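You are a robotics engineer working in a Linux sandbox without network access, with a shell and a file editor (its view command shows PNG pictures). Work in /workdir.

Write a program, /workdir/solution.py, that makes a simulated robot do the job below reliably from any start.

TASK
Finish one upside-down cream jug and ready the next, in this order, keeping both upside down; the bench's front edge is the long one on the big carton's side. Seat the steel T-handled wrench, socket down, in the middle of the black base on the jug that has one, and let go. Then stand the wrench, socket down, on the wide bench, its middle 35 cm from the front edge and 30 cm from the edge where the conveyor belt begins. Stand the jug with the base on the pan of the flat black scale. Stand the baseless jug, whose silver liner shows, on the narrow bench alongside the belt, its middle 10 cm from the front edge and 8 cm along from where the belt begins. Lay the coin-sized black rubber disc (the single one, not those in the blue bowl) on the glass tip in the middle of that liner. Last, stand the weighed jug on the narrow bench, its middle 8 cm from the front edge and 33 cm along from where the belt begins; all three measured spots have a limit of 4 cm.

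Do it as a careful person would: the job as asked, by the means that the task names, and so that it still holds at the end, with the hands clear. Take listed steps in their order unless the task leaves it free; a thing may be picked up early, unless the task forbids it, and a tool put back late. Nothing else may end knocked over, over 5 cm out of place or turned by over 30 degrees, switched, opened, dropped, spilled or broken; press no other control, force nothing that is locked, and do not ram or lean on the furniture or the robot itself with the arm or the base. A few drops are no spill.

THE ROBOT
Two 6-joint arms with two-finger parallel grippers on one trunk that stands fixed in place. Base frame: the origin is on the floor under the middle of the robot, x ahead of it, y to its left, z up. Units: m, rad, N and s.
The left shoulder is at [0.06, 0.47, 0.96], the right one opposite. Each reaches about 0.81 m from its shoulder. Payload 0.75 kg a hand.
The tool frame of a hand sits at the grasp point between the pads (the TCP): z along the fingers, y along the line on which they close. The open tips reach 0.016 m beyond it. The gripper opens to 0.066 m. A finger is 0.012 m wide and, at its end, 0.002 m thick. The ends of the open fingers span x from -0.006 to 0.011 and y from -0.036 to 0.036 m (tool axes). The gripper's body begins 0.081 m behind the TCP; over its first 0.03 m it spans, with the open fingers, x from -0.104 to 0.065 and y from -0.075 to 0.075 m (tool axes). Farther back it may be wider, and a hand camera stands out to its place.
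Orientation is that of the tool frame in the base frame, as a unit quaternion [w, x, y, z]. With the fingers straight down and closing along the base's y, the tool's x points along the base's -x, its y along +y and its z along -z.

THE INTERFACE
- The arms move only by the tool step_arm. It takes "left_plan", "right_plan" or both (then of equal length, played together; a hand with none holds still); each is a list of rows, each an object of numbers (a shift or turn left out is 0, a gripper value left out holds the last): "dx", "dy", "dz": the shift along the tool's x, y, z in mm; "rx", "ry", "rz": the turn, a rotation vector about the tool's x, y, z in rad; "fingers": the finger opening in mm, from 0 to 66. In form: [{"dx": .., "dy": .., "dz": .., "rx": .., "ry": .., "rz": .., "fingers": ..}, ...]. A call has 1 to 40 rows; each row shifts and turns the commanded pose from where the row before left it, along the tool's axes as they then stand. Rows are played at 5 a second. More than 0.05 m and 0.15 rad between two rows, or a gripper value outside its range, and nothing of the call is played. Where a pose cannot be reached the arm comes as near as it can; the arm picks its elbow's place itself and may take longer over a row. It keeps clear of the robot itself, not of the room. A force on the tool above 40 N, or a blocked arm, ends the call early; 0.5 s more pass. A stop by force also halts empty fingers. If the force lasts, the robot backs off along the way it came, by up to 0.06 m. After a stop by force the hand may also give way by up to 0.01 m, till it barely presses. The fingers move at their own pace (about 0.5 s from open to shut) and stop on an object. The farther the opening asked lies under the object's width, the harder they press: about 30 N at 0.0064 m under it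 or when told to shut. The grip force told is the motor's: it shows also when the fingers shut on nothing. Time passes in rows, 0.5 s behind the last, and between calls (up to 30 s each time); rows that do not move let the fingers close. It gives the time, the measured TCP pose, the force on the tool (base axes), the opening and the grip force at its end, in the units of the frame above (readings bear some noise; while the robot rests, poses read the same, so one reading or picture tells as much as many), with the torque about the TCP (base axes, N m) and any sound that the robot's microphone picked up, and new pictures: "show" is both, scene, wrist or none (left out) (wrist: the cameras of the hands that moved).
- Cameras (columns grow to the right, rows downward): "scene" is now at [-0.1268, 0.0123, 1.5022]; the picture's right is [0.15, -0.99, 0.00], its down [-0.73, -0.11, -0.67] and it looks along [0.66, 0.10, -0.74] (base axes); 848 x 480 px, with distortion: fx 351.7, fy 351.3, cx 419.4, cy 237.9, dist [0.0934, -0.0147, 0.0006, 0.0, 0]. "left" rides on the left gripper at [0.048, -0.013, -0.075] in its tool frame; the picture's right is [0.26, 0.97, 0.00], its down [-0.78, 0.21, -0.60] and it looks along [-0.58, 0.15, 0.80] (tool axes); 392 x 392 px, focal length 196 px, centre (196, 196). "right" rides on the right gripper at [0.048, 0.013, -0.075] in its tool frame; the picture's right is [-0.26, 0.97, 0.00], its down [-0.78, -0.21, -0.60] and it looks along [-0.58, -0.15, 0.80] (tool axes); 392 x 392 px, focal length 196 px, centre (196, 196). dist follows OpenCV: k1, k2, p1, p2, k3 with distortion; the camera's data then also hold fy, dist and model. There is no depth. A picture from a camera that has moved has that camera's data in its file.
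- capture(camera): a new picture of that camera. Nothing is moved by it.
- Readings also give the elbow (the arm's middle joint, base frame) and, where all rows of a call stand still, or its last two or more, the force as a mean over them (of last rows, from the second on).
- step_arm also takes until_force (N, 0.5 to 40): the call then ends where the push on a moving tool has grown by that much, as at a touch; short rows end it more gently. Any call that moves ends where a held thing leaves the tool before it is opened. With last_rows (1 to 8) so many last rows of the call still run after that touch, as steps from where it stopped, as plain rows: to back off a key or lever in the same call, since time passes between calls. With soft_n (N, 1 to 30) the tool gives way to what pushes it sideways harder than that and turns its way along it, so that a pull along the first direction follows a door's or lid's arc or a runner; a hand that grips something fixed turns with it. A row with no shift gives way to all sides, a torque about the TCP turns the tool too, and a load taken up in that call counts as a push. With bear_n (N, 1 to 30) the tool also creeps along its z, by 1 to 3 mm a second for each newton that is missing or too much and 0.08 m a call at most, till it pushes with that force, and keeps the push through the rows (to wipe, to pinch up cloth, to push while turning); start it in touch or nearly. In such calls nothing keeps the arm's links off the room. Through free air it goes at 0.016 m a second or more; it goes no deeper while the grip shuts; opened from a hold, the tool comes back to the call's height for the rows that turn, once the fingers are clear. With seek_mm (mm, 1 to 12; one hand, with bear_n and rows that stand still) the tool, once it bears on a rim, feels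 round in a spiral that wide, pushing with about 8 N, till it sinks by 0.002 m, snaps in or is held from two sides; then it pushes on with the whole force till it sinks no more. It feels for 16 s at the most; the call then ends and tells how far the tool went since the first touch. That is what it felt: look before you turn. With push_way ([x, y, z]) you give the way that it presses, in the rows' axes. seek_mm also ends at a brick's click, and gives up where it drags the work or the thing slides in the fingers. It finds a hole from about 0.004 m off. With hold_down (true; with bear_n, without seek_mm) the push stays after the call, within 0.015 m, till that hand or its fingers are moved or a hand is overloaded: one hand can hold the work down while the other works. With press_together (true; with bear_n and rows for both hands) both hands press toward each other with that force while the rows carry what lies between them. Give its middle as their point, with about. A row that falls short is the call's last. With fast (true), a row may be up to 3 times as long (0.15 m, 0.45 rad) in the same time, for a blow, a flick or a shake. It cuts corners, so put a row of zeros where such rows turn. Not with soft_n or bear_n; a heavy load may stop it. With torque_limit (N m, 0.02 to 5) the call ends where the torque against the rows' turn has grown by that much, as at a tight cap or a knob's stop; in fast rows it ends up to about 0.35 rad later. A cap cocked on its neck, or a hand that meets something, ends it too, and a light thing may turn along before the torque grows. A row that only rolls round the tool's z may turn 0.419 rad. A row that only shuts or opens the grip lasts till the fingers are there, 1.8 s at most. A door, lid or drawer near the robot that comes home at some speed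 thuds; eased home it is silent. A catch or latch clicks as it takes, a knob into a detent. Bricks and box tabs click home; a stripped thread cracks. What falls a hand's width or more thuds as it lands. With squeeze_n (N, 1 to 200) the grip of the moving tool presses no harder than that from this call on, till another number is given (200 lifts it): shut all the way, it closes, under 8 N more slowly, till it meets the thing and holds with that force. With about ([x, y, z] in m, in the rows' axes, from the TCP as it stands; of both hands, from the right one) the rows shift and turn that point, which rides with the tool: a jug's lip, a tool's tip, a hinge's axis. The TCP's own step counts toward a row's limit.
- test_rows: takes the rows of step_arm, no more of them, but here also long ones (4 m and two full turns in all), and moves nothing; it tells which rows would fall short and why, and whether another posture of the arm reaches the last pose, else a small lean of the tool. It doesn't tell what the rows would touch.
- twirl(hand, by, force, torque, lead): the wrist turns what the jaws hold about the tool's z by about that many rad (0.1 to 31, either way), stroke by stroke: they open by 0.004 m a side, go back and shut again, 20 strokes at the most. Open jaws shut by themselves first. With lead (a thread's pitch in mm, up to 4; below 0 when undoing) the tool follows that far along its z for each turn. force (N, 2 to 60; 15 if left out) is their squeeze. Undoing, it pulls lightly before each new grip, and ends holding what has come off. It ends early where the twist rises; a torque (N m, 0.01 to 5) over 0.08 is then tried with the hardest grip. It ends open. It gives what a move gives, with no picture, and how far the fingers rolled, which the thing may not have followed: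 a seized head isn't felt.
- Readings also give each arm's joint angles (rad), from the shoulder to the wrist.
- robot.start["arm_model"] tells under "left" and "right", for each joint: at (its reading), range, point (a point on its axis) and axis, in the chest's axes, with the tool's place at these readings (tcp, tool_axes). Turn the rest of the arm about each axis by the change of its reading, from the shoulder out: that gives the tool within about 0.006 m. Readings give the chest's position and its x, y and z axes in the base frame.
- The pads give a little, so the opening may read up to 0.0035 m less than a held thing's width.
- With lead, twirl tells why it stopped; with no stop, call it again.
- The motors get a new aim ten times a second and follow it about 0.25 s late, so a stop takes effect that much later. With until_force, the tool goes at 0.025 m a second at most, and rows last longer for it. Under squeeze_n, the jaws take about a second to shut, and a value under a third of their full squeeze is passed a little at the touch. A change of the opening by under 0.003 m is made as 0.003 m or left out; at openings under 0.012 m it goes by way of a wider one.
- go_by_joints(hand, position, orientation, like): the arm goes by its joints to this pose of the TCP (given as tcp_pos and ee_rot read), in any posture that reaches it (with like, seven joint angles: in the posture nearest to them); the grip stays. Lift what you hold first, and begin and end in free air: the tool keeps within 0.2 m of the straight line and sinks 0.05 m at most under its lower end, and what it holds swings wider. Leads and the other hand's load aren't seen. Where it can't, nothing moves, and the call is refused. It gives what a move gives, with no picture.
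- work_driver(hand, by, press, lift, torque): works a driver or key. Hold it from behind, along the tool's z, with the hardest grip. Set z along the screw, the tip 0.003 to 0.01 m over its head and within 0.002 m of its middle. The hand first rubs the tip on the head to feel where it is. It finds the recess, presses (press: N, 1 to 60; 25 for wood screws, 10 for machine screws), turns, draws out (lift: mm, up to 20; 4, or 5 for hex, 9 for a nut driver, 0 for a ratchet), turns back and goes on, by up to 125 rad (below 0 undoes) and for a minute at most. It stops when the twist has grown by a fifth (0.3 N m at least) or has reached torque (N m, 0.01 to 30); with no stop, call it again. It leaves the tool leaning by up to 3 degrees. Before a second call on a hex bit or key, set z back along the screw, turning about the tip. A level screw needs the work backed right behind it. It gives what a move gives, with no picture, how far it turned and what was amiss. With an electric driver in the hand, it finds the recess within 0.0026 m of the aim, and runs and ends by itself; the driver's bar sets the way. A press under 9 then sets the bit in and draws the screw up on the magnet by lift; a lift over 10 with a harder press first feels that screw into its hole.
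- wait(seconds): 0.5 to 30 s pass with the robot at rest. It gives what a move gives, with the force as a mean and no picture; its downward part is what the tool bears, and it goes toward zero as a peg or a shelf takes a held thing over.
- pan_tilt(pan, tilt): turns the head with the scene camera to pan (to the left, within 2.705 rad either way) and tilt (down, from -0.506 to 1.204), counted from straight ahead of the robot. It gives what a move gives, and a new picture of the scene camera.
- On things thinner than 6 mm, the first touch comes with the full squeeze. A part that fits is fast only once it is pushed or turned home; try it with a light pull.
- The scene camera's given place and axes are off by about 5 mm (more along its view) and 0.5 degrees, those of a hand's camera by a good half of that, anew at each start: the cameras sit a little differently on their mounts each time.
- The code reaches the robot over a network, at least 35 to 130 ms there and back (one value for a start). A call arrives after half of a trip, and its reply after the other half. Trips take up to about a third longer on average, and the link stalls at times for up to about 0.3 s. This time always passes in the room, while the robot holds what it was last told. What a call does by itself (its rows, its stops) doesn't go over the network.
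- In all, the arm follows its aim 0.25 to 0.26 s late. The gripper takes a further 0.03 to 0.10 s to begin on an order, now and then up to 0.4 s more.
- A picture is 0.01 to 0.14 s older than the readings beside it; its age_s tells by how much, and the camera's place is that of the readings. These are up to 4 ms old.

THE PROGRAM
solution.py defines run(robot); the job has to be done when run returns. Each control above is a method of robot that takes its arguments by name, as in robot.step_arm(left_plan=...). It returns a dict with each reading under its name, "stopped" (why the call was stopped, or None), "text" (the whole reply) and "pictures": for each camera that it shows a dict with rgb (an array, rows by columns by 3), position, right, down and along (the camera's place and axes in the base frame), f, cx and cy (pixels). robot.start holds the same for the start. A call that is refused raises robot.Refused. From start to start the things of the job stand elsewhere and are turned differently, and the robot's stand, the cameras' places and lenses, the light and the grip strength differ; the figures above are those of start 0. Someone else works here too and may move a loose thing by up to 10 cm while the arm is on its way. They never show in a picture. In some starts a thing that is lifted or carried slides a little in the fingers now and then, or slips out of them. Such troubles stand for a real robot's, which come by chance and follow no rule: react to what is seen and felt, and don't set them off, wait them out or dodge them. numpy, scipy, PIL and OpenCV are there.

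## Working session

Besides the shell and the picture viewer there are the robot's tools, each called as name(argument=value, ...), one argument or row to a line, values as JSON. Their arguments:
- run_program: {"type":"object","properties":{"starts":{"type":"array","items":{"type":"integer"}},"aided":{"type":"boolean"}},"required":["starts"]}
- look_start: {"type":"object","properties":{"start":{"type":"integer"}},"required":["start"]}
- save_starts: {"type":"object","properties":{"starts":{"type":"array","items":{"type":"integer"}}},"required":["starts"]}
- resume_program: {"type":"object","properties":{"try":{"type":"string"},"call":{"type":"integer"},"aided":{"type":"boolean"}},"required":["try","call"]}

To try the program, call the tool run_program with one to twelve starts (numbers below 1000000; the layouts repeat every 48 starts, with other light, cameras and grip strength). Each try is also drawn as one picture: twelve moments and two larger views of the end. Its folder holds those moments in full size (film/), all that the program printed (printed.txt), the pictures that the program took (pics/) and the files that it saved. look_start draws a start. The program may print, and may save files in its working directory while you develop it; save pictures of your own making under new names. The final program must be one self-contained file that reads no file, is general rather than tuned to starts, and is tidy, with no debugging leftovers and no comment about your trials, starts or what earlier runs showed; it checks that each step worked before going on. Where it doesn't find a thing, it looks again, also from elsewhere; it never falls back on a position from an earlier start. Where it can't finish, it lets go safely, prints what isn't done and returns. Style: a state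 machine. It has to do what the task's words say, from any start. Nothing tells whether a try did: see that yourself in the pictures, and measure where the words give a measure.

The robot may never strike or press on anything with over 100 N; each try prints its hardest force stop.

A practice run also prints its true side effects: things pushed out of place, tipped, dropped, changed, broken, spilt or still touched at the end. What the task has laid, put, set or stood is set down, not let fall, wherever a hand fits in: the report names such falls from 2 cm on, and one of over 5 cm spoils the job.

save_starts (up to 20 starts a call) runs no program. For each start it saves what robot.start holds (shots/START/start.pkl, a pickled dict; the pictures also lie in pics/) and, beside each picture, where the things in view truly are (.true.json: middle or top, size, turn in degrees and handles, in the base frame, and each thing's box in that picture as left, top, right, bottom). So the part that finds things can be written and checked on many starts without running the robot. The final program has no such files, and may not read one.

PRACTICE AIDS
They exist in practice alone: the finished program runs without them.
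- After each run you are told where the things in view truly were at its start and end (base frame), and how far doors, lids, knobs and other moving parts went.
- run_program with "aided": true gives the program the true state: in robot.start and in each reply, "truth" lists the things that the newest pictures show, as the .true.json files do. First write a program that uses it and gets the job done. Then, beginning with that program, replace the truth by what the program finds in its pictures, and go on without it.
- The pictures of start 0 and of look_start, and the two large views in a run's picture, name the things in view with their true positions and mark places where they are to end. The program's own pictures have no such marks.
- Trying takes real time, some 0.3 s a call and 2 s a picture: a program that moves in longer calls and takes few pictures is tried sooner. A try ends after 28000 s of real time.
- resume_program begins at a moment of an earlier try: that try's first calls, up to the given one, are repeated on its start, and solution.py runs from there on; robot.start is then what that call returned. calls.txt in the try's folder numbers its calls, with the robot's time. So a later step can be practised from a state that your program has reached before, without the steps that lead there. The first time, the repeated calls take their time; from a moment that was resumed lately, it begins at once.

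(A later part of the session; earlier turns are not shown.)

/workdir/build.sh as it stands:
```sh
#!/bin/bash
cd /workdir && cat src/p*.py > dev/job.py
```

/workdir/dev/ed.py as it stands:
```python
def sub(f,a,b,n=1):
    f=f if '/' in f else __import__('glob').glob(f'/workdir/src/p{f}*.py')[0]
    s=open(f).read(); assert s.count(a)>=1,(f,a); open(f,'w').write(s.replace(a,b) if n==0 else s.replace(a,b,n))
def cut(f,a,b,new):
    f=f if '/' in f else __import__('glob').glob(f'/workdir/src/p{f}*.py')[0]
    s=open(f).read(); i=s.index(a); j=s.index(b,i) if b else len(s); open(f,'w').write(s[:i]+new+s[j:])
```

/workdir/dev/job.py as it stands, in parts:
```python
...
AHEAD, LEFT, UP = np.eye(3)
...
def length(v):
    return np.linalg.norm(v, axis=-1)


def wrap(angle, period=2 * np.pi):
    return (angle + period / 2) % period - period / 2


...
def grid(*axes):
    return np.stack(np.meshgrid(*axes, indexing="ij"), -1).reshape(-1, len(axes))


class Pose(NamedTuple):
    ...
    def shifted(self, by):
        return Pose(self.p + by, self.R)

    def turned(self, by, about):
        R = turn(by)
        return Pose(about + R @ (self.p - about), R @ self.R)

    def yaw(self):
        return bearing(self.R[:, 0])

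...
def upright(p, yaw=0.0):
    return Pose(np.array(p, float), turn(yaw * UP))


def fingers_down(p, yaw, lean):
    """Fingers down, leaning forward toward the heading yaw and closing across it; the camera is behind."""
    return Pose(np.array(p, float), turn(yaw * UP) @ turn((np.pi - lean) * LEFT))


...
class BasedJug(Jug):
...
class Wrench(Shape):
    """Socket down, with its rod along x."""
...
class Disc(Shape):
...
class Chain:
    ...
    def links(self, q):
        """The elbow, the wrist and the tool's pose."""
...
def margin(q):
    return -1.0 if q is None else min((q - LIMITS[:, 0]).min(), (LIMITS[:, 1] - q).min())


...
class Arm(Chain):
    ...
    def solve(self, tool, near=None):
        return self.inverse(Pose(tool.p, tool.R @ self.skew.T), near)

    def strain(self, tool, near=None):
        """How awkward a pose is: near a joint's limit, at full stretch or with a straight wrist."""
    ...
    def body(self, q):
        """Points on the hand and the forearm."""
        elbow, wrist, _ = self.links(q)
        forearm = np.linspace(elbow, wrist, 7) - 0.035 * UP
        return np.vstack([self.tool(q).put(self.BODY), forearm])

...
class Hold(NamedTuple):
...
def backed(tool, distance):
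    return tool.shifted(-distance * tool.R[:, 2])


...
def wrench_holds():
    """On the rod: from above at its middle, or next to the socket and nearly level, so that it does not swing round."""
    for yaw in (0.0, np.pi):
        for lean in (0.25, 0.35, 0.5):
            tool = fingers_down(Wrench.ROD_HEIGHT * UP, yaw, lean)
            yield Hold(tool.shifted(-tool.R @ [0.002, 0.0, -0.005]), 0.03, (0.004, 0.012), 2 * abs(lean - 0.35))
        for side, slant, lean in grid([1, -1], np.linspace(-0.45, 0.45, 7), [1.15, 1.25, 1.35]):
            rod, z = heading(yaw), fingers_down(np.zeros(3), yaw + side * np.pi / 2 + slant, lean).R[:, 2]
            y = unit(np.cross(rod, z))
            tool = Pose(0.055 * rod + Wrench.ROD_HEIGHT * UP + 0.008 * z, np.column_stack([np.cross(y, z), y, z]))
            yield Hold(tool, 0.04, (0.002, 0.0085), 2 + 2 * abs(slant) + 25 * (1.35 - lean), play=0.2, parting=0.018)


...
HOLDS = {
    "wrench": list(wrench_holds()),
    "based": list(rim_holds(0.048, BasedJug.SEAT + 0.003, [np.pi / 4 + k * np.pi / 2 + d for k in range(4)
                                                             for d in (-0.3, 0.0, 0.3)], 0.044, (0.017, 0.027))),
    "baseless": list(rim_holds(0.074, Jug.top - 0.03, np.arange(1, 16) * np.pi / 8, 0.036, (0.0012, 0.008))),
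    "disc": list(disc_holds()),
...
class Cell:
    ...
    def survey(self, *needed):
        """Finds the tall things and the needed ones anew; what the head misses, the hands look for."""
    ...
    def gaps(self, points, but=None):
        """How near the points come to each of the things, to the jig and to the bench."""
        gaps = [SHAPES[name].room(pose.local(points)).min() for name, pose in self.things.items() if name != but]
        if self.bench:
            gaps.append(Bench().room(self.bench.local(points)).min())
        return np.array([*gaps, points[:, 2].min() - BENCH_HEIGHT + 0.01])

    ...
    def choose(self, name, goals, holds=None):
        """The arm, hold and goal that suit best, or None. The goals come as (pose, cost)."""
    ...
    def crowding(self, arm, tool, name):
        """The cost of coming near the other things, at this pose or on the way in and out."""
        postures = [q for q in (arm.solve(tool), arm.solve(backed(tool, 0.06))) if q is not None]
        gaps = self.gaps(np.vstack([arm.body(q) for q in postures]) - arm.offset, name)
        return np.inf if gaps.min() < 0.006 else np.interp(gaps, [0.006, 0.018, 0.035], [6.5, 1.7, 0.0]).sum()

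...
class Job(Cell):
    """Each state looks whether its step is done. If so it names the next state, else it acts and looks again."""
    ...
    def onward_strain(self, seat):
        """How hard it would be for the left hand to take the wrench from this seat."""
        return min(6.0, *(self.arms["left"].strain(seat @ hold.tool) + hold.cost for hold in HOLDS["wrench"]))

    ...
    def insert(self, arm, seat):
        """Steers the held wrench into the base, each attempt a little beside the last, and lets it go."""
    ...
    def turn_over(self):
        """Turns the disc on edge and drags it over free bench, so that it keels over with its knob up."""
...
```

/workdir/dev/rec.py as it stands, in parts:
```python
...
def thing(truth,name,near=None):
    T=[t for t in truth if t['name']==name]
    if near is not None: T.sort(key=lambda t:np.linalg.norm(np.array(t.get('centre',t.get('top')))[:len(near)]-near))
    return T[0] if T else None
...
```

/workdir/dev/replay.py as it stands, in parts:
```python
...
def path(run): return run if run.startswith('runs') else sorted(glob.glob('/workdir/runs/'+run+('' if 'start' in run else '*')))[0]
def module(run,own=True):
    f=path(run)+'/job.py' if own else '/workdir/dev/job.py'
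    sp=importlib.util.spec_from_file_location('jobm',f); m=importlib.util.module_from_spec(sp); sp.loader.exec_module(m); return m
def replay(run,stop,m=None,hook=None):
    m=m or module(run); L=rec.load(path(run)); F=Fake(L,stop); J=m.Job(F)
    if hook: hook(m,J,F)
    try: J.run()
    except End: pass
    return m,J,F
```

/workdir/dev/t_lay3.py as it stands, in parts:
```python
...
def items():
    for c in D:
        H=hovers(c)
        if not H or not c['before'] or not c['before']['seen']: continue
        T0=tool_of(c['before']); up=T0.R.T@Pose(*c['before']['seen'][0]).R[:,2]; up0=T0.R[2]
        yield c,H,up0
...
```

```bash
cd /workdir && grep -v ' S \|by_joints' runs/055_start172/out.txt | cut -c1-190 | head -60; echo; grep -v ' S \|by_joints' runs/055_start153/out.txt | cut -c1-190 | sed -n '/lay_disc/,$p' | grep -v 'inch\|compare' | head -90
```

```text
#0 prepare t=0.0 socket w [ 388. -238.  756.] y-136 t0 z0.72; based va [383. -48. 841.] y78 t0 z0.72; baseless [396. 195. 841.] y-171 t0 z0.72; rubber t [ 380. -160.  724.] y-90 t0 z0.72
  #4 fingers 1 0.93 [0.9 1.  0. ]
  #4 fingers 2 0.95 [ 0.9  0.9 -0.1]
  #1-4 calibrate [ 47.  -13.8 -74.6] cpu 0.3
  #9 fingers 1 0.96 [-3.2  0.4  0.6]
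  #9 fingers 2 0.97 [-3.2  0.4  0.7]
  #6-9 calibrate [ 50.6  12.2 -74.3] cpu 0.3
#10 seat_wrench t=16.2 socket w [ 388. -238.  756.] y-136 t0 z0.72; based va [383. -48. 841.] y78 t0 z0.72; baseless [396. 195. 841.] y-171 t0 z0.72; rubber t [ 380. -160.  724.] y-90 t0 z0.
  #10-10 is_seated False true [  10.2 -165.5 -244. ] t0 dyaw 11.0 cpu 0.0
  #11-11 choose right z [0.25, 0.24, -0.94] p [ 394.  -244.5  782.2] q [ 31.9  21.6 123.9  16.   15.5 -27.1] dyaw -12 q [53.5 17.3 75.5 -7.5 68.5 22.4] cpu 0.1
  #13 find H Wrench 0.85/182 [ 391.6 -244.5  717.9] yaw 46.1 tilt [-2.6 -1.2] d [-1.1  5.3 -2.1]
  #15 find H Wrench 0.76/262 [ 386.3 -233.5  720.9] yaw 46.2 tilt [ 0.5 -0.1] d [-1.1  1.4  1.5]
  #11-20 take w 7.1 off [-5.3 13.1  1. ] skew [-2.5 -0.9  0.9] held-nominal [-0.1  0.2  1.1] cpu 0.6
  #22 held H Wrench 0.74/156 [ 383.4 -234.3  750.8] yaw 45.7 tilt [ 0.7 -0. ] d [-0.6 -0.8  0.3]
  #21-22 check_load w 7.1 socket w [ 386. -238.  786.] y-136 t0 z0.749 cpu 3.8
  #23 STOP stretch 0.396 the right arm was stopped: stopped in row 6 (right hand): the held thing left the tool; the commanded pose is now the measured one
Trouble while seating the wrench in the base: the right arm was stopped: stopped in row 6 (right hand): the held thing left the tool; the commanded pose is now the measured one.
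#23 let_go t=50.3 
#26 seat_wrench t=55.2 socket w [ 421. -194.  756.] y-165 t0 z0.72; based va [383. -48. 841.] y78 t0 z0.72; baseless [396. 195. 841.] y-171 t0 z0.72; rubber t [ 380. -160.  724.] y-90 t0 z0.
  #26-26 is_seated False true [  43.2 -121.5 -244. ] t0 dyaw -18.0 cpu 0.0
  #28-28 choose None cpu 0.1
  #28-28 choose None cpu 0.1
Trouble while seating the wrench in the base: no hand can take the wrench where it has to go.
#28 let_go t=59.6 
#28 seat_wrench t=59.6 socket w [ 421. -194.  756.] y-165 t0 z0.72; based va [383. -48. 841.] y78 t0 z0.72; baseless [396. 195. 841.] y-171 t0 z0.72; rubber t [ 380. -160.  724.] y-90 t0 z0.
  #28-28 is_seated False true [  43.2 -121.5 -244. ] t0 dyaw -18.0 cpu 0.0
  #29-29 choose None cpu 0.1
  #29-29 choose None cpu 0.1
Trouble while seating the wrench in the base: no hand can take the wrench where it has to go.
#29 let_go t=62.6 
#29 seat_wrench t=62.6 socket w [ 421. -194.  756.] y-165 t0 z0.72; based va [383. -48. 841.] y78 t0 z0.72; baseless [396. 195. 841.] y-171 t0 z0.72; rubber t [ 380. -160.  724.] y-90 t0 z0.
  #29-29 is_seated False true [  43.2 -121.5 -244. ] t0 dyaw -18.0 cpu 0.0
  #30-30 choose None cpu 0.1
  #30-30 choose None cpu 0.1
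Trouble while seating the wrench in the base: no hand can take the wrench where it has to go.
#30 let_go t=64.4 
#30 seat_wrench t=64.4 socket w [ 421. -194.  756.] y-165 t0 z0.72; based va [383. -48. 841.] y78 t0 z0.72; baseless [396. 195. 841.] y-171 t0 z0.72; rubber t [ 380. -160.  724.] y-90 t0 z0.
  #30-30 is_seated False true [  43.2 -121.5 -244. ] t0 dyaw -18.0 cpu 0.0
  #31-31 choose None cpu 0.1
  #31-31 choose None cpu 0.1
Trouble while seating the wrench in the base: no hand can take the wrench where it has to go.
#31 let_go t=66.2 
#31 seat_wrench t=66.2 socket w [ 421. -194.  756.] y-165 t0 z0.72; based va [383. -48. 841.] y78 t0 z0.72; baseless [396. 195. 841.] y-171 t0 z0.72; rubber t [ 380. -160.  724.] y-90 t0 z0.
  #31-31 is_seated False true [  43.2 -121.5 -244. ] t0 dyaw -18.0 cpu 0.0
  #32-32 choose None cpu 0.1
  #32-32 choose None cpu 0.1
Trouble while seating the wrench in the base: no hand can take the wrench where it has to go.
#32 let_go t=68.0 
#32 seat_wrench t=68.0 socket w [ 421. -194.  756.] y-165 t0 z0.72; based va [383. -48. 841.] y78 t0 z0.72; baseless [396. 195. 841.] y-171 t0 z0.72; rubber t [ 380. -160.  724.] y-90 t0 z0.
  #32-32 is_seated False true [  43.2 -121.5 -244. ] t0 dyaw -18.0 cpu 0.0
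  #33-33 choose None cpu 0.1
  #33-33 choose None cpu 0.1
Trouble while seating the wrench in the base: no hand can take the wrench where it has to go.
#33 let_go t=69.7 
#33 seat_wrench t=69.7 socket w [ 421. -194.  756.] y-165 t0 z0.72; based va [383. -48. 841.] y78 t0 z0.72; baseless [396. 195. 841.] y-171 t0 z0.72; rubber t [ 380. -160.  724.] y-90 t0 z0.
  #33-33 is_seated False true [  43.2 -121.5 -244. ] t0 dyaw -18.0 cpu 0.0
  #34-34 choose None cpu 0.1
  #34-34 choose None cpu 0.1
Trouble while seating the wrench in the base: no hand can take the wrench where it has to go.
#34 let_go t=71.5 

#150 lay_disc t=380.5 socket w [645. 361. 756.] y-75 t0 z0.72; based va [ 566. -155.  859.] y77 t0 z0.738; baseless [418. -37. 841.] y-40 t0 z0.72; rubber t [ 380. -210.  724.] y-90 t0 z0.72
  #150-150 is_seated False true [ -18.8 -189.1 -223. ] t0 dyaw -5.0 cpu 0.0
  #151-151 choose right z [0.07, 0.29, -0.96] p [ 388.6 -212.3  737.7] q [ 32.1  32.3 115.8  35.9  22.  -75.8] dyaw -15 q [51.3 30.8 66.4  3.2 64.5 -9.8] cpu 0.5
  #153 find H Disc 1.00/43 [ 383.4 -210.9  722.7] yaw 0.3 tilt [-0.7 -0.9] d [ 4.6 -3.1 -1.4]
  #155 find H Disc 1.00/72 [ 382.4 -209.6  721.7] yaw 0.3 tilt [ 0.5 -1.8] d [-1.   1.2 -1. ]
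  #157 find H Disc 0.99/79 [ 380.  -210.7  721.6] yaw 0.3 tilt [-0.7 -0.3] d [ 0.  -0.4  0.1]
  #162 find H Disc 1.00/92 [ 380.2 -210.1  722.1] yaw 0.3 tilt [-0.6  0.4] d [0.5 0.  0.4]
  #156-162 straddle_disc [-0.5  2.  -0.2] cpu 0.2
  #151-163 take w 23.0 off [-7.6  5.2  2. ] skew [-1.7  1.   0.8] held-nominal [ 0.  -0.5  0.8] cpu 0.4
  #165 held H Disc 0.92/68 [ 377.8 -211.1  750.8] yaw 0.5 tilt [-0.9  0. ] d [-0.3  0.3 -1. ]
  #164-165 check_load w 23.0 rubber t [ 377. -212.  752.] y-89 t0 z0.748 cpu 0.1
  #167 held H Disc 0.85/63 [ 396.7  -21.6 1003. ] yaw -14.7 tilt [-1.3 -0.1] d [ 0.  -0.   0.4]
  #167-167 check_load w 23.0 rubber t [ 400.  -26. 1003.] y-105 t2 z0.998 cpu 0.0
  #167 find H BaselessJug 0.95/162 [392.2  -8.9 724.2] yaw -36.0 tilt [1.9 0.7] d [-1.3  3.   2. ]
  #169 held H Disc 0.85/63 [396.4 -17.6 989.3] yaw -15.3 tilt [-0.1 -0.1] d [ 0. -0. -0.]
  #169-169 check_load w 23.0 rubber t [399. -21. 989.] y-106 t1 z0.984 cpu 0.0
  #169 find H BaselessJug 0.91/164 [396.1 -18.7 724.3] yaw -36.0 tilt [-0.   0.1] d [0.3 0.  0.3]
  #172 held H Disc 0.85/63 [397.  -18.3 957.3] yaw -15.1 tilt [-0.2  0. ] d [-0. -0. -0.]
  #172-172 check_load w 23.0 rubber t [399. -22. 957.] y-106 t1 z0.952 cpu 0.0
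  #172 find H BaselessJug 0.79/111 [396.4 -18.5 724. ] yaw -36.0 tilt [-0.1  0.1] d [ 0.5  0.5 -0.3]
#184 lay_disc t=431.3 socket w [645. 361. 756.] y-75 t0 z0.72; based va [ 566. -155.  859.] y77 t0 z0.738; baseless [418. -37. 841.] y-40 t0 z0.72; rubber t [399. -21. 948.] y-106 t0 z0.944
  #185 find H BaselessJug 0.82/149 [396.6 -17.6 723.6] yaw -36.0 tilt [ 0.2 -0. ] d [-0.4 -0.1 -0.4]
  #185 rest H Disc 0.96/69 [397.  -17.7 946.8] yaw -14.9 tilt [ 0.5 -0.1] d [0.5 0.6 0.2]
  #184-185 is_seated True true [ 0.2 -0.1  1. ] t0 dyaw -21.0 cpu 0.2
#185 stand_weighed t=432.1 socket w [645. 361. 756.] y-75 t0 z0.72; based va [ 566. -155.  859.] y77 t0 z0.738; baseless [418. -37. 841.] y-40 t0 z0.72; rubber t [399. -21. 948.] y-106 t0 z0
  #187-187 choose right z [0.3, 0.31, -0.9] p [ 531.7 -152.  1001.1] q [ 31.7  24.5  71.4   7.9  57.  -17.6] dyaw -23 q [ 40.3 -11.5 122.3 -11.9  42.8  23.5] cpu 0.1
  #189 find H BasedJug 0.92/197 [ 556.7 -186.1  740.5] yaw 77.2 tilt [-1.2  0.4] d [-2.8 -5.2 -1.1]
  #191 find H BasedJug 0.79/211 [ 557.8 -175.6  741.6] yaw 77.2 tilt [0.2 0.2] d [-0.5  1.3 -0.8]
  #187-196 take w 23.7 off [-10.1   6.2   3.6] skew [-0.6  1.2  0.7] held-nominal [0.6 1.2 0.3] cpu 0.5
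  #199 held H BasedJug 0.71/107 [ 551.2 -182.7  761.3] yaw 74.7 tilt [-0.8  1.2] d [-1.  -3.5  0.6]
  #198-199 check_load w 23.4 based va [ 563. -159.  877.] y73 t1 z0.753 cpu 2.9
  #202 held H BasedJug 0.73/105 [ 363.3 -288.3  762.5] yaw 48.6 tilt [0.3 1.2] d [-0.9 -0.4 -0.9]
  #201-202 check_load w 23.4 based va [ 388. -277.  880.] y49 t1 z0.758 cpu 2.7
  #204 held H BasedJug 0.71/109 [ 378.  -290.6  746.4] yaw 50.3 tilt [-0.2 -1.1] d [ 0.8  0.6 -0.6]
  #203-204 check_load w 23.4 based va [ 394. -277.  865.] y51 t1 z0.742 cpu 2.8
  #205-213 touch_down True lag [0.2 2.8 3.9] F [3.2, 4.2, 14.3] cpu 0.0
#217 stand_weighed t=489.4 socket w [645. 361. 756.] y-75 t0 z0.72; based va [ 391. -275.  841.] y51 t0 z0.72; baseless [418. -37. 841.] y-40 t0 z0.72; rubber t [399. -21. 948.] y-106 t0 z0.
#219 look_over t=494.2 socket w [645. 361. 756.] y-75 t0 z0.72; based va [ 391. -275.  841.] y51 t0 z0.72; baseless [418. -37. 841.] y-40 t0 z0.72; rubber t [399. -21. 948.] y-106 t0 z0.944
The job is done.
calls 220 clock 495.8
```

View /workdir/runs/055_start153/film.png

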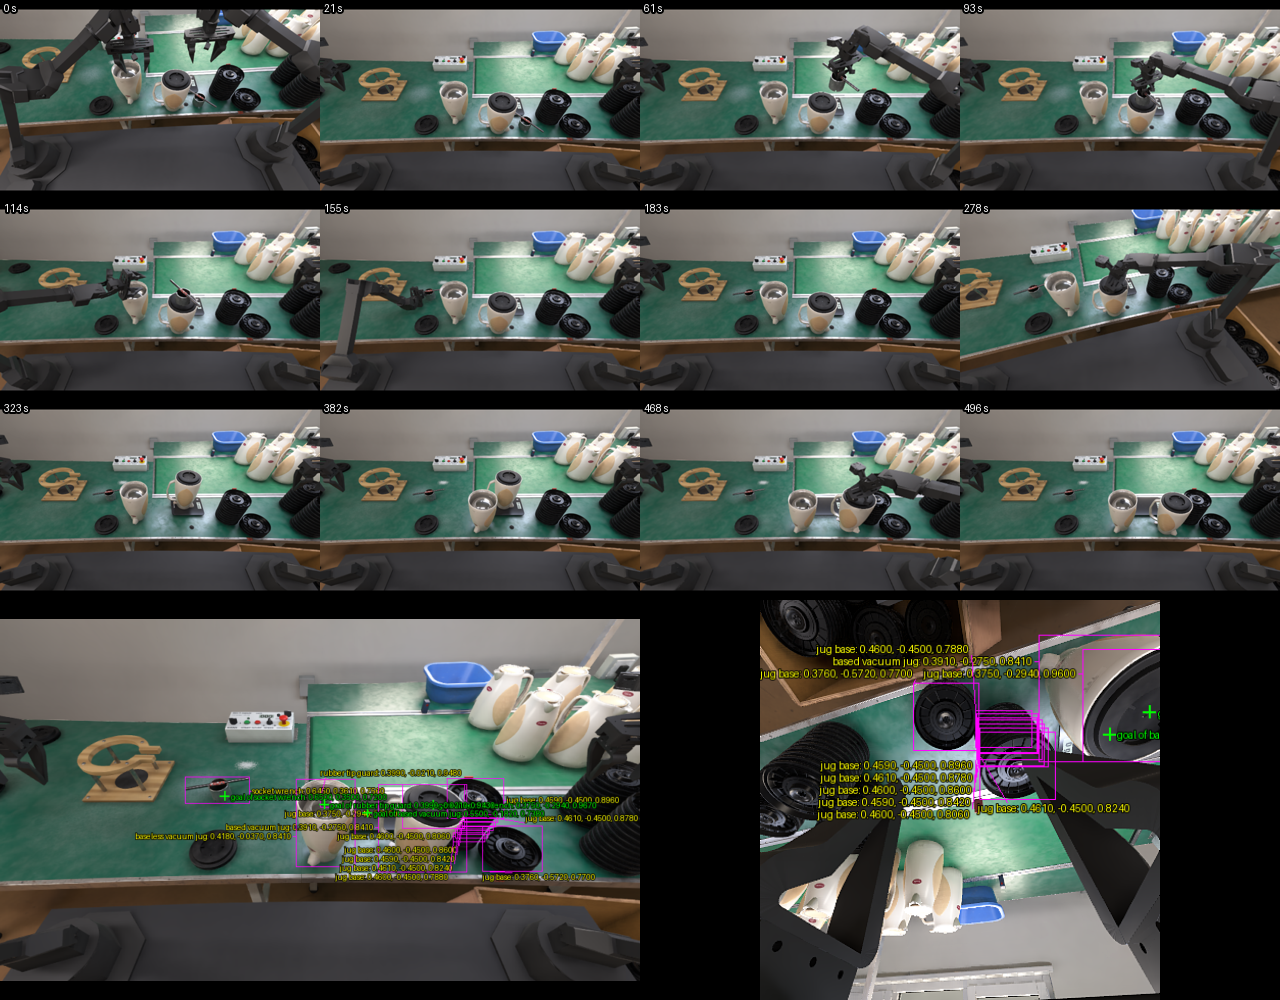

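```bash
cd /workdir && cat dev/replay.py && sed -n 1,30p src/p3_arm.py && sed -n 95,215p src/p3_arm.py
```

```text
import sys,glob,os,importlib.util; sys.path.insert(0,'/workdir/dev')
import rec, numpy as np
np.set_printoptions(linewidth=200,suppress=True,precision=3)
class End(BaseException): pass
class Fake:
    class Refused(Exception): pass
    def __init__(s,L,stop): s.L=L; s.n=0; s.start=L[0][2]; s.stop=stop
    def __getattr__(s,name):
        def call(**kw):
            if s.n>=min(s.stop,len(s.L)-1): raise End
            if name=='go_by_joints' and (s.L[s.n+1][0]!=name or np.abs(np.subtract(kw['position'],s.L[s.n+1][1]['position'])).max()>1e-6): raise s.Refused('replayed')
            s.n+=1; assert s.L[s.n][0]==name,(s.n,name,s.L[s.n][0]); return s.L[s.n][2]
        return call
def path(run): return run if run.startswith('runs') else sorted(glob.glob('/workdir/runs/'+run+('' if 'start' in run else '*')))[0]
def module(run,own=True):
    f=path(run)+'/job.py' if own else '/workdir/dev/job.py'
    sp=importlib.util.spec_from_file_location('jobm',f); m=importlib.util.module_from_spec(sp); sp.loader.exec_module(m); return m
def replay(run,stop,m=None,hook=None):
    m=m or module(run); L=rec.load(path(run)); F=Fake(L,stop); J=m.Job(F)
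    if hook: hook(m,J,F)
    try: J.run()
    except End: pass
    return m,J,F


# ---------------------------------------------------------------- the arms

SIDE = {"left": 1, "right": -1}
UPPER_ARM, UPPER_BEND, FOREARM, HAND = 0.30585, 0.196, 0.3, 0.1997
LIMITS = np.array([[-3.054, 3.054], [-1.815, 1.221], [0.035, 3.106], [-3.054, 3.054], [-1.832, 2.199], [-3.054, 3.054]])
WIDE_OPEN = 0.066
HIGH = 1.1                     # of the TCP, for travelling over the things
OVERTURN = 5.0                 # the cost, as a strain, of bending the wrist over with a load
TRUNK = 0.16                   # the wrist keeps this far from the robot's middle
LIFTING_REACH = 0.53           # of the wrist; farther out, the shoulder is too weak to lift a load


def rot_y(angle):
    c, s = np.cos(angle), np.sin(angle)
    return np.array([[c, 0, s], [0, 1, 0], [-s, 0, c]])


def rot_z(angle):
    c, s = np.cos(angle), np.sin(angle)
    return np.array([[c, -s, 0], [s, c, 0], [0, 0, 1]])


class Chain:
    """The kinematics of one arm."""

    def __init__(self, hand):
        self.shoulder = np.array([0.06, 0.47 * SIDE[hand], 0.96])
        self.mirror = np.where([1, 0, 0, 1, 0, 1], -SIDE[hand], 1.0)
        self.now = dict(robot.start)

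    def call(self, name, **arguments):
        try:
            reply = getattr(self.robot, name)(**arguments)
        except self.robot.Refused as refusal:
            raise Refusal(f"{name} was refused: {refusal}") from refusal
        self.now.update(reply)
        return reply


class Arm(Chain):
    """Moves one arm so that the tool, not only its command, follows a path.

    Each joint trails its command by a dead band of friction. The band's middle is learnt from the
    readings, and the command leads the joint by half the band. The tool's true axes differ from the
    read ones by a skew, which is learnt from how upright things look to the hand's camera."""

    BODY = np.vstack([grid([-0.028, 0.028], np.linspace(-0.075, 0.075, 7), [-0.081, -0.112]),
                      grid([-0.104, -0.065], [-0.022, 0.022], [-0.095, -0.125]),
                      grid([0.062], [-0.026, 0.026], [-0.065, -0.095]),
                      grid([-0.03, 0.03], [-0.025, 0.025], [-0.15, -0.2])])

    def __init__(self, link, hand):
        super().__init__(hand)
        self.link, self.hand = link, hand
        self.aim = self.forward(self.joints())
        self.sag = np.zeros(6)
        self.skew = np.eye(3)
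        self.mount = None
        self.offset = np.zeros(3)  # where this hand finds things, less where the head finds them
        self.load = None           # what it holds

    def read(self, name):
        return self.link.now[f"{self.hand}_{name}"]

    def joints(self):
        """The joint angles, made finer by the reading of the TCP."""
        q = np.delete(np.array(self.read("joint angles"), float), 2)
        return q + np.linalg.lstsq(self.levers(q).T, self.read("tcp_pos") - self.forward(q).p, rcond=0.1)[0]

    def read_pose(self):
        return self.forward(self.joints())

    def width(self):
        return self.read("gripper_width")

    def holds(self):
        return bool(self.load) and self.width() > 0.4 * self.load.width

    def is_laden(self):
        return bool(self.load) and not isinstance(self.load.shape, Disc)

    def is_overdrawn(self, q):
        """Whether the load is so far out that the shoulder can hardly lift it."""
        return self.is_laden() and self.reach(q) > 0.64

    def is_taxed(self, q):
        """Whether the friction of shoulder and elbow passes for a hard push if one lifts while the other sinks."""
        return self.stretch(q) > (0.51 if self.is_laden() else 0.575)

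    def tool(self, q=None):
        pose = self.read_pose() if q is None else self.forward(q)
        return Pose(pose.p, pose.R @ self.skew)

    def solve(self, tool, near=None):
        return self.inverse(Pose(tool.p, tool.R @ self.skew.T), near)

    def strain(self, tool, near=None):
        """How awkward a pose is: near a joint's limit, at full stretch or with a straight wrist."""
        q = self.solve(tool, near)
        if margin(q) < 0.06 or length(self.links(q)[1][:2]) < TRUNK:
            return np.inf
        stretch = self.stretch(q)
        return (4 * max(0.3 - margin(q), 0) + 30 * max(stretch - 0.52, 0) + 200 * max(stretch - 0.58, 0)
                + 4 * max(0.35 - abs(q[4]), 0) * (0.5 + abs(q[3])) + 120 * max(0.2 - abs(q[4]), 0)
                + 0.3 * q[3] ** 2 + 0.05 * q[5] ** 2)

    def posture(self, tool, near=None):
        """Joint angles for a pose, with the wrist bent as it is near unless that is far more awkward."""
        return self.solve(tool, near if self.strain(tool, near) < self.strain(tool) + OVERTURN else None)

    def folded(self, q, angle=0.9):
        """Joint angles with a level hand swung aside to an angle with the arm, which draws the tool straight in."""
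        _, wrist, tool = self.links(q)
        aside = wrap(bearing(tool.R[:, 2]) - bearing(wrist - self.shoulder))
        tool_then = tool.turned(np.sign(aside) * (angle - abs(aside)) * UP, wrist)
        back = bearing(tool.p - self.shoulder) - bearing(tool_then.p - self.shoulder)
        folded = self.inverse(tool_then.turned(back * UP, self.shoulder), q)
        return folded if tool.R[2, 2] > -0.5 and abs(aside) < angle and margin(folded) > 0.06 else q

    def level(self, thing):
        """Corrects the skew by a thing that is known to be upright, and gives that thing's corrected pose."""
        tool = self.tool()
        skew = turn_of(self.read_pose().R.T @ turn(-thing.tilt()) @ tool.R)
        self.skew = turn(skew * min(1.0, 0.14 / max(length(skew), 1e-6)))
        return self.tool() @ tool.inverse() @ thing

    def body(self, q):
        """Points on the hand and the forearm."""
        elbow, wrist, _ = self.links(q)
        forearm = np.linspace(elbow, wrist, 7) - 0.035 * UP
        return np.vstack([self.tool(q).put(self.BODY), forearm])

    def friction(self, q):
        """Middle and half width of each joint's dead band."""
        _, wrist, tool = self.links(q)
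        reach = length(((tool.p + wrist) / 2 - self.shoulder)[:2])
        middle = self.sag + np.array([0, 0.005 + 0.03 * reach, 0.003, 0, 0.001, 0])
        if self.is_laden():
            middle += self.reach(q) * np.array([0, 0.03, 0.006, 0, 0, 0])
        return middle, np.array([0.003, 0.002 + 0.039 * reach, 0.008, 0.0025, 0.0045, 0.003])

    def lag(self):
        q = self.joints()
        commanded = self.inverse(self.aim, q)
        return self.friction(q)[0] if commanded is None else np.clip(q - commanded, -0.08, 0.08)

    def call(self, name, **arguments):
        reply = self.link.call(name, **arguments)
        if reply["stopped"]:
```

```bash
cd /workdir && grep -v ' S \|by_joints' runs/054_start172/out.txt | cut -c1-230 | sed -n '/#26 seat/,$p' | head -24; sed -n '/#26 seat/,$p' runs/055_start172/out.txt | head -12 | cut -c1-200
```

```text
#26 seat_wrench t=55.2 socket w [ 421. -194.  756.] y-165 t0 z0.72; based va [383. -48. 841.] y78 t0 z0.72; baseless [396. 195. 841.] y-171 t0 z0.72; rubber t [ 380. -160.  724.] y-90 t0 z0.72
  #26-26 is_seated False true [  43.2 -121.5 -244. ] t0 dyaw -18.0 cpu 0.0
  #28 find S Bench 0.77/130 [302.1  88.9 719.9] yaw 0.1 tilt [-0.  0.] d [-0.1  0.7 -0. ]
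  #28 find S BasedJug 0.83/196 [377.9 -77.1 722.7] yaw 77.7 tilt [-0.  0.] d [-2.  -0.3  2.8]
  #28 find S BaselessJug 0.71/113 [415.3 191.5 725.7] yaw -171.3 tilt [-0.1  0.1] d [-4.3 -1.8  5.7]
  #28 find S Stack 0.91/75 [ 479.2 -421.   702.5] yaw 0.1 tilt [-0.1 -0. ] d [ 15.1 -10.5 -17.4]
  #28 find S Wrench 0.47/57 [ 423.7 -201.5  719.1] yaw 43.7 tilt [-0.  0.] d [ 9.8 25.2 -0.9]
  #28 find S Wrench NONE near [380.1 -77.4 964. ] 
  #28 find S Wrench 0.72/89 [ 421.2 -200.7  724.1] yaw 14.6 tilt [-0.  0.] d [-121.  -289.4    4.1]
  #28-28 choose None cpu 0.1
  #28-28 choose None cpu 0.1
Trouble while seating the wrench in the base: no hand can take the wrench where it has to go.
```

```bash
cd /workdir && cat > /tmp/w172.py <<'E'
import sys,io,contextlib; sys.path.insert(0,'/workdir/dev')
from replay import *
with contextlib.redirect_stdout(io.StringIO()): m,J,F=replay('runs/055_start172',28)
print({k:(v.p,np.degrees(v.yaw())) for k,v in J.things.items()})
arm=J.arms['right']; print('off',arm.offset)
for hand,arm in J.arms.items():
  pose=J.things['wrench']
  for i,h in enumerate(m.HOLDS['wrench']):
    tool=pose.shifted(arm.offset)@h.tool
    q=arm.solve(tool)
    if q is None: continue
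    s=arm.strain(tool)
    posts=[x for x in (q,arm.solve(m.backed(tool,.06))) if x is not None]
    g=J.gaps(np.vstack([arm.body(x) for x in posts])-arm.offset,'wrench')
    if g.min()>-0.02 and m.margin(q)>0: print(hand,i,tool.R[:,2].round(2),f'cost {h.cost:.1f} strain {s:.1f} margin {m.margin(q):.2f} wrist r {m.length(arm.links(q)[1][:2]):.3f}',g,np.degrees(q).round(0))
E
./py /tmp/w172.py; ls runs/054_start172; cat runs/054_start172/printed.txt | head -20 | cut -c1-250
```

```text
{'based': (array([ 0.38 , -0.077,  0.72 ]), np.float64(77.7384610114778)), 'baseless': (array([0.42 , 0.193, 0.72 ]), np.float64(-171.27939908541674)), 'stack': (array([ 0.464, -0.41 ,  0.72 ]), np.float64(0.10984118867465856)), 'wrench': (array([ 0.424, -0.202,  0.72 ]), np.float64(14.643223210414106))}
off [-0.005  0.013  0.001]
right 0 [ 0.24  0.06 -0.97] cost 0.2 strain 0.0 margin 0.68 wrist r 0.421 [-0.02   0.246  0.066  0.77   0.12 ] [ 42.  31. 103. -14.  36.  37.]
right 1 [ 0.33  0.09 -0.94] cost 0.0 strain 0.1 margin 0.70 wrist r 0.407 [-0.02   0.248  0.065  0.775  0.112] [ 43.  30. 108. -23.  29.  47.]
right 2 [ 0.46  0.12 -0.88] cost 0.3 strain 0.3 margin 0.73 wrist r 0.388 [-0.018  0.252  0.065  0.782  0.1  ] [ 45.  28. 113. -47.  22.  72.]
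right 15 [-0.36  0.84 -0.41] cost 7.3 strain 0.7 margin 0.24 wrist r 0.636 [ 0.101  0.34  -0.005  0.808  0.036] [ 16.  56.  76.  65.  78. -39.]
right 18 [-0.48  0.78 -0.41] cost 7.6 strain 1.3 margin 0.16 wrist r 0.649 [ 0.105  0.333 -0.008  0.79   0.035] [ 17.  61.  67.  59.  86. -33.]
right 19 [-0.5   0.81 -0.32] cost 5.1 strain 1.7 margin 0.12 wrist r 0.656 [ 0.115  0.343 -0.013  0.793  0.026] [ 16.  63.  65.  63.  90. -36.]
right 20 [-0.51  0.83 -0.22] cost 2.6 strain 2.1 margin 0.06 wrist r 0.661 [ 0.125  0.352 -0.014  0.795  0.017] [ 15.  66.  63.  67.  94. -39.]
right 21 [-0.59  0.69 -0.41] cost 7.9 strain 2.4 margin 0.08 wrist r 0.660 [0.106 0.325 0.006 0.772 0.034] [ 18.  66.  56.  55.  95. -28.]
right 22 [-0.62  0.72 -0.32] cost 5.4 strain inf margin 0.02 wrist r 0.667 [ 0.117  0.335 -0.013  0.774  0.025] [ 17.  69.  53.  59.  98. -31.]
right 45 [-0.24 -0.06 -0.97] cost 0.2 strain 0.8 margin 0.20 wrist r 0.499 [-0.019  0.233  0.065  0.743  0.12 ] [  35.   42.   82.    8.   68. -164.]
right 46 [-0.33 -0.09 -0.94] cost 0.0 strain 0.9 margin 0.19 wrist r 0.514 [-0.017  0.232  0.066  0.735  0.112] [  34.   45.   76.    9.   76. -164.]
right 47 [-0.46 -0.12 -0.88] cost 0.3 strain 1.4 margin 0.18 wrist r 0.536 [-0.014  0.232  0.067  0.723  0.1  ] [  33.   51.   67.   11.   88. -164.]
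right 69 [ 0.18  0.9  -0.41] cost 7.9 strain 0.5 margin 0.53 wrist r 0.501 [ 0.099  0.372 -0.     0.897  0.034] [ 19.  40. 131. -63. -64. -93.]
right 70 [ 0.18  0.93 -0.32] cost 5.4 strain 0.5 margin 0.46 wrist r 0.505 [ 0.11   0.383 -0.002  0.904  0.025] [ 18.  43. 130. -62. -71. -94.]
right 71 [ 0.19  0.96 -0.22] cost 2.9 strain 0.5 margin 0.40 wrist r 0.507 [ 0.119  0.392 -0.002  0.909  0.017] [ 17.  47. 129. -62. -78. -94.]
right 72 [ 0.04  0.91 -0.41] cost 7.6 strain 0.6 margin 0.51 wrist r 0.521 [ 0.099  0.371 -0.011  0.889  0.035] [ 17.  41. 126. -76. -65. -85.]
right 73 [ 0.04  0.95 -0.32] cost 5.1 strain 0.6 margin 0.45 wrist r 0.525 [ 0.109  0.381 -0.014  0.894  0.026] [ 16.  44. 125. -74. -71. -86.]
right 74 [ 0.04  0.97 -0.22] cost 2.6 strain 0.6 margin 0.39 wrist r 0.528 [ 0.119  0.39  -0.015  0.899  0.017] [ 15.  48. 124. -73. -77. -87.]
calls.txt
film
film.png
job.py
log.pkl
out.txt
ov
pics
printed.txt
solution.py
ght arm fell short.
Trouble while seating the wrench in the base: the right arm fell short.
Trouble while seating the wrench in the base: the right arm fell short.
Trouble while seating the wrench in the base: the right arm fell short.
Trouble while seating the wrench in the base: the right arm has no free way.
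Trouble while seating the wrench in the base: the right arm has no free way.
Not done: seating the wrench in the base; standing the wrench on the wide bench; standing the jug with the base on the scale; standing the baseless jug on the narrow bench; laying the disc on the glass tip; standing the weighed jug on the narrow benc
calls 127 clock 407.7
```

```bash
cd /workdir && sed -n '/^class Wrench(/,/^class Disc/p' src/p1_shapes.py | head -70; sed -n '/^class Disc/,/^class Scale/p' src/p1_shapes.py | head -50; sed -n '/^def fingers_down/,/^$/p' src/p0_head.py
```

```text
class Wrench(Shape):
    """Socket down, with its rod along x."""

    top = 0.06
    symmetry = np.pi
    held_share, swings = 0.5, np.linspace(-0.9, 0.9, 23)
    leanings = [0.07, 0.16, 0.27]    # beside its seat
    OUTER, INNER, RIM_HEIGHT = 0.035, 0.0323, 0.0604
    ROD_HEIGHT, ROD_HALF, ROD_RADIUS, TAPE_RADIUS = 0.0663, 0.11, 0.0048, 0.0061

    def round_outline(self, eye):
        count, z = self.dense(40, eye), np.linspace(0.006, 0.05, self.dense(8, eye))
        return np.vstack([circle(self.OUTER + self.flare(eye), self.RIM_HEIGHT, count, BRIGHT),
                          circle(self.INNER - self.flare(eye), self.RIM_HEIGHT, count, DARK),
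                          flanks(z, np.full(len(z), self.OUTER), eye, ANY), circle(self.OUTER, 0.0, count, ANY)])

    def rod(self, count):
        return np.linspace(-1, 1, count)[:, None] * (self.ROD_HALF - 0.004) * AHEAD + self.ROD_HEIGHT * UP

    def turning_outline(self, eye):
        rod = self.rod(self.dense(36, eye))
        radius = np.where(np.abs(rod[:, :1]) < 0.024, self.TAPE_RADIUS, self.ROD_RADIUS)
        return tube(rod, radius, radius, eye, ANY)

    def hulls(self, eye):
        rod = self.rod(23)[:, None] + np.roll(circle(self.ROD_RADIUS, 0.0, 8, ANY)[:, :3], 1, 1)
        return [self.round_outline(eye)[:, :3], rod.reshape(-1, 3)]

    def gap(self, points):
        on_rod = np.clip(points[..., :1], -self.ROD_HALF, self.ROD_HALF) * AHEAD + self.ROD_HEIGHT * UP
        return np.minimum(cylinder_gap(points, self.OUTER, 0.0, self.top), length(points - on_rod) - self.ROD_RADIUS)

    def skin(self):
        return np.vstack([self.rod(11)] + [circle(self.OUTER, z, 12, ANY)[:, :3] for z in (0.0, self.top)])


class WrenchedJug(BasedJug):
    """With the wrench on it, at a pose in the jug's frame."""

    def __init__(self, pose):
        self.wrench, self.pose = Wrench(), pose

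    def on_top(self, rows):
        points, tangents, outward, contrast = np.hsplit(rows, 4)
        return rows_of(self.pose.put(points), tangents @ self.pose.R.T, outward @ self.pose.R.T, contrast)

    def round_outline(self, eye):
        return np.vstack([super().round_outline(eye), self.on_top(self.wrench.round_outline(self.pose.local(eye)))])

    def turning_outline(self, eye):
        return np.vstack([super().turning_outline(eye), self.on_top(self.wrench.turning_outline(self.pose.local(eye)))])

    def gap(self, points):
        return np.minimum(super().gap(points), self.wrench.gap(self.pose.local(points)))

    def has_colour(self, view, pose):
        return True


class Disc(Shape):
class Disc(Shape):
    top = 0.002
    symmetry = 0.0
    least_share, least_count = 0.7, 12
    swings, slide = np.linspace(-0.6, 0.6, 11), 0.004
    leanings = [0.45]          # beside its seat
    RADIUS, EDGE, KNOB, HEIGHT = 0.0145, 0.0012, 0.0059, 0.0073

    def __init__(self, squash=np.eye(3), near_rim=ANY):
        self.squash, self.near_rim = squash, near_rim

    def in_seat(self):
        """On the liner, its darker mirror image borders on the near rim."""
        return Disc(self.squash, np.negative(DARK))

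    def strays(self):
        """Flat on the dome."""
        steps = np.arange(-3, 4) * 0.015
        places = [np.r_[xy, BaselessJug.dome(length(xy))] for xy in grid(steps, steps) if length(xy) < 0.05]
        normals = unit((places + BaselessJug.LINER * UP) / BaselessJug.LINER ** 2)
        return [Pose(p, turn(np.cross(UP, n))) for p, n in zip(places, normals)]

    def rested(self, pose, eye):
        slides = np.outer(np.linspace(-0.007, 0.007, 57), unit(pose.p - eye))
        rim = pose.put(self.skin()) + slides[:, None]
        gaps = rim[..., 2] - BaselessJug.dome(length(rim[..., :2]))
        return pose.shifted(slides[np.abs(gaps.min(1) - self.EDGE).argmin()])

    def gripped(self, width, across):
        """The rim looks less squashed than the fingers read, for their pads give too."""
        return Disc(np.eye(3) - max(0.74 - 0.71 * width / (2 * self.RADIUS), 0) * np.outer(across, across))

    def round_outline(self, eye):
        rim = circle(self.RADIUS - self.flare(eye), 0.0, self.dense(32, eye), DARK)
        facing, close = rim[:, 6:9] @ unit(eye * [1, 1, 0]), length(eye) < 0.21
        rim[facing < 0, 2] = self.EDGE
        rim[(facing < -0.3) & close, 9:] = ANY
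        rim[(facing > 0.4) & close, 9:] = self.near_rim
        knob = circle(self.KNOB, self.HEIGHT, 24, np.negative(DARK))
        behind = eye + (knob[:, :3] - eye) * (eye[2] - self.EDGE) / max(eye[2] - self.HEIGHT, 1e-3)
        near, free = knob[:, 6:9] @ eye > 0, length(behind[:, :2]) > self.RADIUS
        knob[~near, 9:] = DARK
        rows = np.vstack([rim, knob[(near | free) & close]])
        rows[:, :3], rows[:, 3:6] = rows[:, :3] @ self.squash, rows[:, 3:6] @ self.squash
        return rows

    def gap(self, points):
        return cylinder_gap(points @ np.linalg.inv(self.squash), self.KNOB + 0.0008, 0.0, self.HEIGHT)

    def room(self, points):
def fingers_down(p, yaw, lean):
    """Fingers down, leaning forward toward the heading yaw and closing across it; the camera is behind."""
    return Pose(np.array(p, float), turn(yaw * UP) @ turn((np.pi - lean) * LEFT))
```

```bash
cd /workdir && cat > /tmp/e1.py <<'E'
from ed import *
sub('4','''    """On the rod: from above at its middle, or next to the socket and nearly level, so that it does not swing round."""
    for yaw in (0.0, np.pi):
        for lean in (0.25, 0.35, 0.5):
            tool = fingers_down(Wrench.ROD_HEIGHT * UP, yaw, lean)
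            yield Hold(tool.shifted(-tool.R @ [0.002, 0.0, -0.005]), 0.03, (0.004, 0.012), 2 * abs(lean - 0.35))
''','''    """On the rod: from above at its middle, rolled aside only where a neighbour is in the way,
    or next to the socket and nearly level, so that it does not swing round."""
    middle = Wrench.ROD_HEIGHT * UP
    for yaw in (0.0, np.pi):
        for lean, roll in grid([0.25, 0.35, 0.5], [0.0, -0.3, 0.3, -0.45, 0.45]):
            tool = fingers_down(middle, yaw, lean).turned(roll * AHEAD, middle)
            cost = 2 * abs(lean - 0.35) + (6 + 3 * abs(roll)) * bool(roll)
            yield Hold(tool.shifted(-tool.R @ [0.002, 0.0, -0.005]), 0.03, (0.004, 0.012), cost)
''')
sub('4','tool = Pose(0.055 * rod + Wrench.ROD_HEIGHT * UP + 0.008 * z,','tool = Pose(middle + 0.055 * rod + 0.008 * z,')
E
PYTHONPATH=dev python3 /tmp/e1.py && ./build.sh && cat > /tmp/w172b.py <<'E'
import sys,io,contextlib; sys.path.insert(0,'/workdir/dev')
from replay import *
with contextlib.redirect_stdout(io.StringIO()): m,J,F=replay('runs/055_start172',28)
n=module('',own=False) if 0 else None
import job
H=list(job.wrench_holds())
H=[m.Hold(m.Pose(h.tool.p,h.tool.R),*h[1:]) for h in H]
m.HOLDS['wrench']=H
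jug,wrench=J.things['based'],J.things['wrench']
seats=[jug@m.upright(m.BasedJug.SEAT*m.UP,np.pi/4+k*np.pi/2) for k in range(4)]
goals=[(s,0.3*abs(m.wrap(s.yaw()-wrench.yaw()))+J.onward_strain(s)) for s in seats]
c=J.choose('wrench',goals); arm,h,g=c
T=wrench@h.tool; print(arm.hand,h.cost,T.R[:,2],np.degrees(arm.solve(T)),J.crowding(arm,T.shifted(arm.offset),'wrench'),np.degrees(arm.solve(g@h.tool)))
E
./py /tmp/w172b.py; cat dev/exp_early2.py; cat dev/rec.py | head -60
```

```text
right 7.1000000000000005 [ 0.167  0.34  -0.926] [ 32.259  28.732 109.665  22.022  25.87    0.487] 5.511812935348672 [46.751 18.602 73.543 11.061 71.39  13.419]
import sys; sys.path.insert(0,'/workdir/dev')
import job, stub
def run(robot):
    job.MOST_TRIES=6; job.Job.weigh_jug=lambda s:'done'; job.Job.give_up=lambda s:None
    stub.run(robot)
import pickle, cv2, numpy as np, time, copy
def pack(r):
    r=dict(r); r.pop('text',None) if len(r.get('text',''))>3000 else None
    P={}
    for k,c in r.get('pictures',{}).items():
        c=dict(c); c['rgb']=cv2.imencode('.png',c['rgb'],[cv2.IMWRITE_PNG_COMPRESSION,1])[1]; P[k]=c
    r['pictures']=P
    return r
def unpack(r):
    for c in r.get('pictures',{}).values():
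        if c['rgb'].ndim<3: c['rgb']=cv2.imdecode(c['rgb'],cv2.IMREAD_COLOR)
    return r
class Rec:
    def __init__(s,robot):
        s.robot=robot; s.start=robot.start; s.Refused=robot.Refused; s.f=open('log.pkl','wb'); s.n=0
        s.last=robot.start; s.truth=robot.start.get('truth')
        pickle.dump(('start',{},pack(robot.start)),s.f)
    def __getattr__(s,name):
        def call(**kw):
            try: r=getattr(s.robot,name)(**kw)
            except s.Refused as e:
                s.note('refused',n=s.n,name=name,kw=kw,why=str(e)); print(f'  #{s.n} REFUSED {name} {e}'); raise
            s.n+=1; s.last=r
            if 'truth' in r: s.truth=r['truth']
            pickle.dump((name,kw,pack(r)),s.f); s.f.flush()
            return r
        return call
    def note(s,tag,**kw):
        pickle.dump(('note',dict(tag=tag,**kw),{}),s.f); s.f.flush()
def load(path,notes=False):
    import os
    if os.path.isdir(path): path+='/log.pkl'
    out=[]
    with open(path,'rb') as f:
        while True:
            try: n,k,r=pickle.load(f)
            except EOFError: break
            if n=='note' and not notes: continue
            out.append((n,k,unpack(r)))
    return out
def thing(truth,name,near=None):
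    T=[t for t in truth if t['name']==name]
    if near is not None: T.sort(key=lambda t:np.linalg.norm(np.array(t.get('centre',t.get('top')))[:len(near)]-near))
    return T[0] if T else None
def restore(J,m):
    S=pickle.load(open('/workdir/dev/state.pkl','rb'))
    def back(x): return getattr(m,x[0])(*[back(v) for v in x[1]]) if isinstance(x,tuple) and isinstance(x[0],str) else x
    for h,d in S['arms'].items():
        for n,v in d.items(): setattr(J.arms[h],n,back(v))
    J.things={n:back(p) for n,p in S['things'].items()}; J.bench=back(S['bench'])
```

```bash
cd /workdir && cat > dev/exp_flip.py <<'E'
import sys; sys.path.insert(0,'/workdir/dev')
import job, stub, rec
def run(robot):
    w=rec.thing(robot.start['truth'],'baseless vacuum jug')
    job.Job.give_up=lambda s:None
    if abs(w['yaw']+171)<2 and abs(w['centre'][1]-0.195)<0.004:
        job.MOST_TRIES=5; job.Job.stand_wrench=lambda s:'done'
        return stub.run(robot)
    job.MOST_TRIES=6
    N=[0]; hole=job.Disc.shows_hole; JJ=[]
    def shows(s,v,p):
        r=hole(s,v,p); print('  HOLE',r)
        return True if N[0]==0 else r
    job.Disc.shows_hole=shows
    def seat_wrench(s):
        s.survey('baseless','disc')
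        print('DISC',N[0],rec.thing(s.link.robot.truth,'rubber tip guard'))
        if N[0]>=2: return 'done'
        s.is_flipped=True
        s.turn_over(); N[0]+=1
        print('DISC after',rec.thing(s.link.robot.truth,'rubber tip guard'))
        return 'seat_wrench'
    job.Job.seat_wrench=seat_wrench
    stub.run(robot)
E
cp dev/exp_flip.py solution.py
```

```text
(no output)
```

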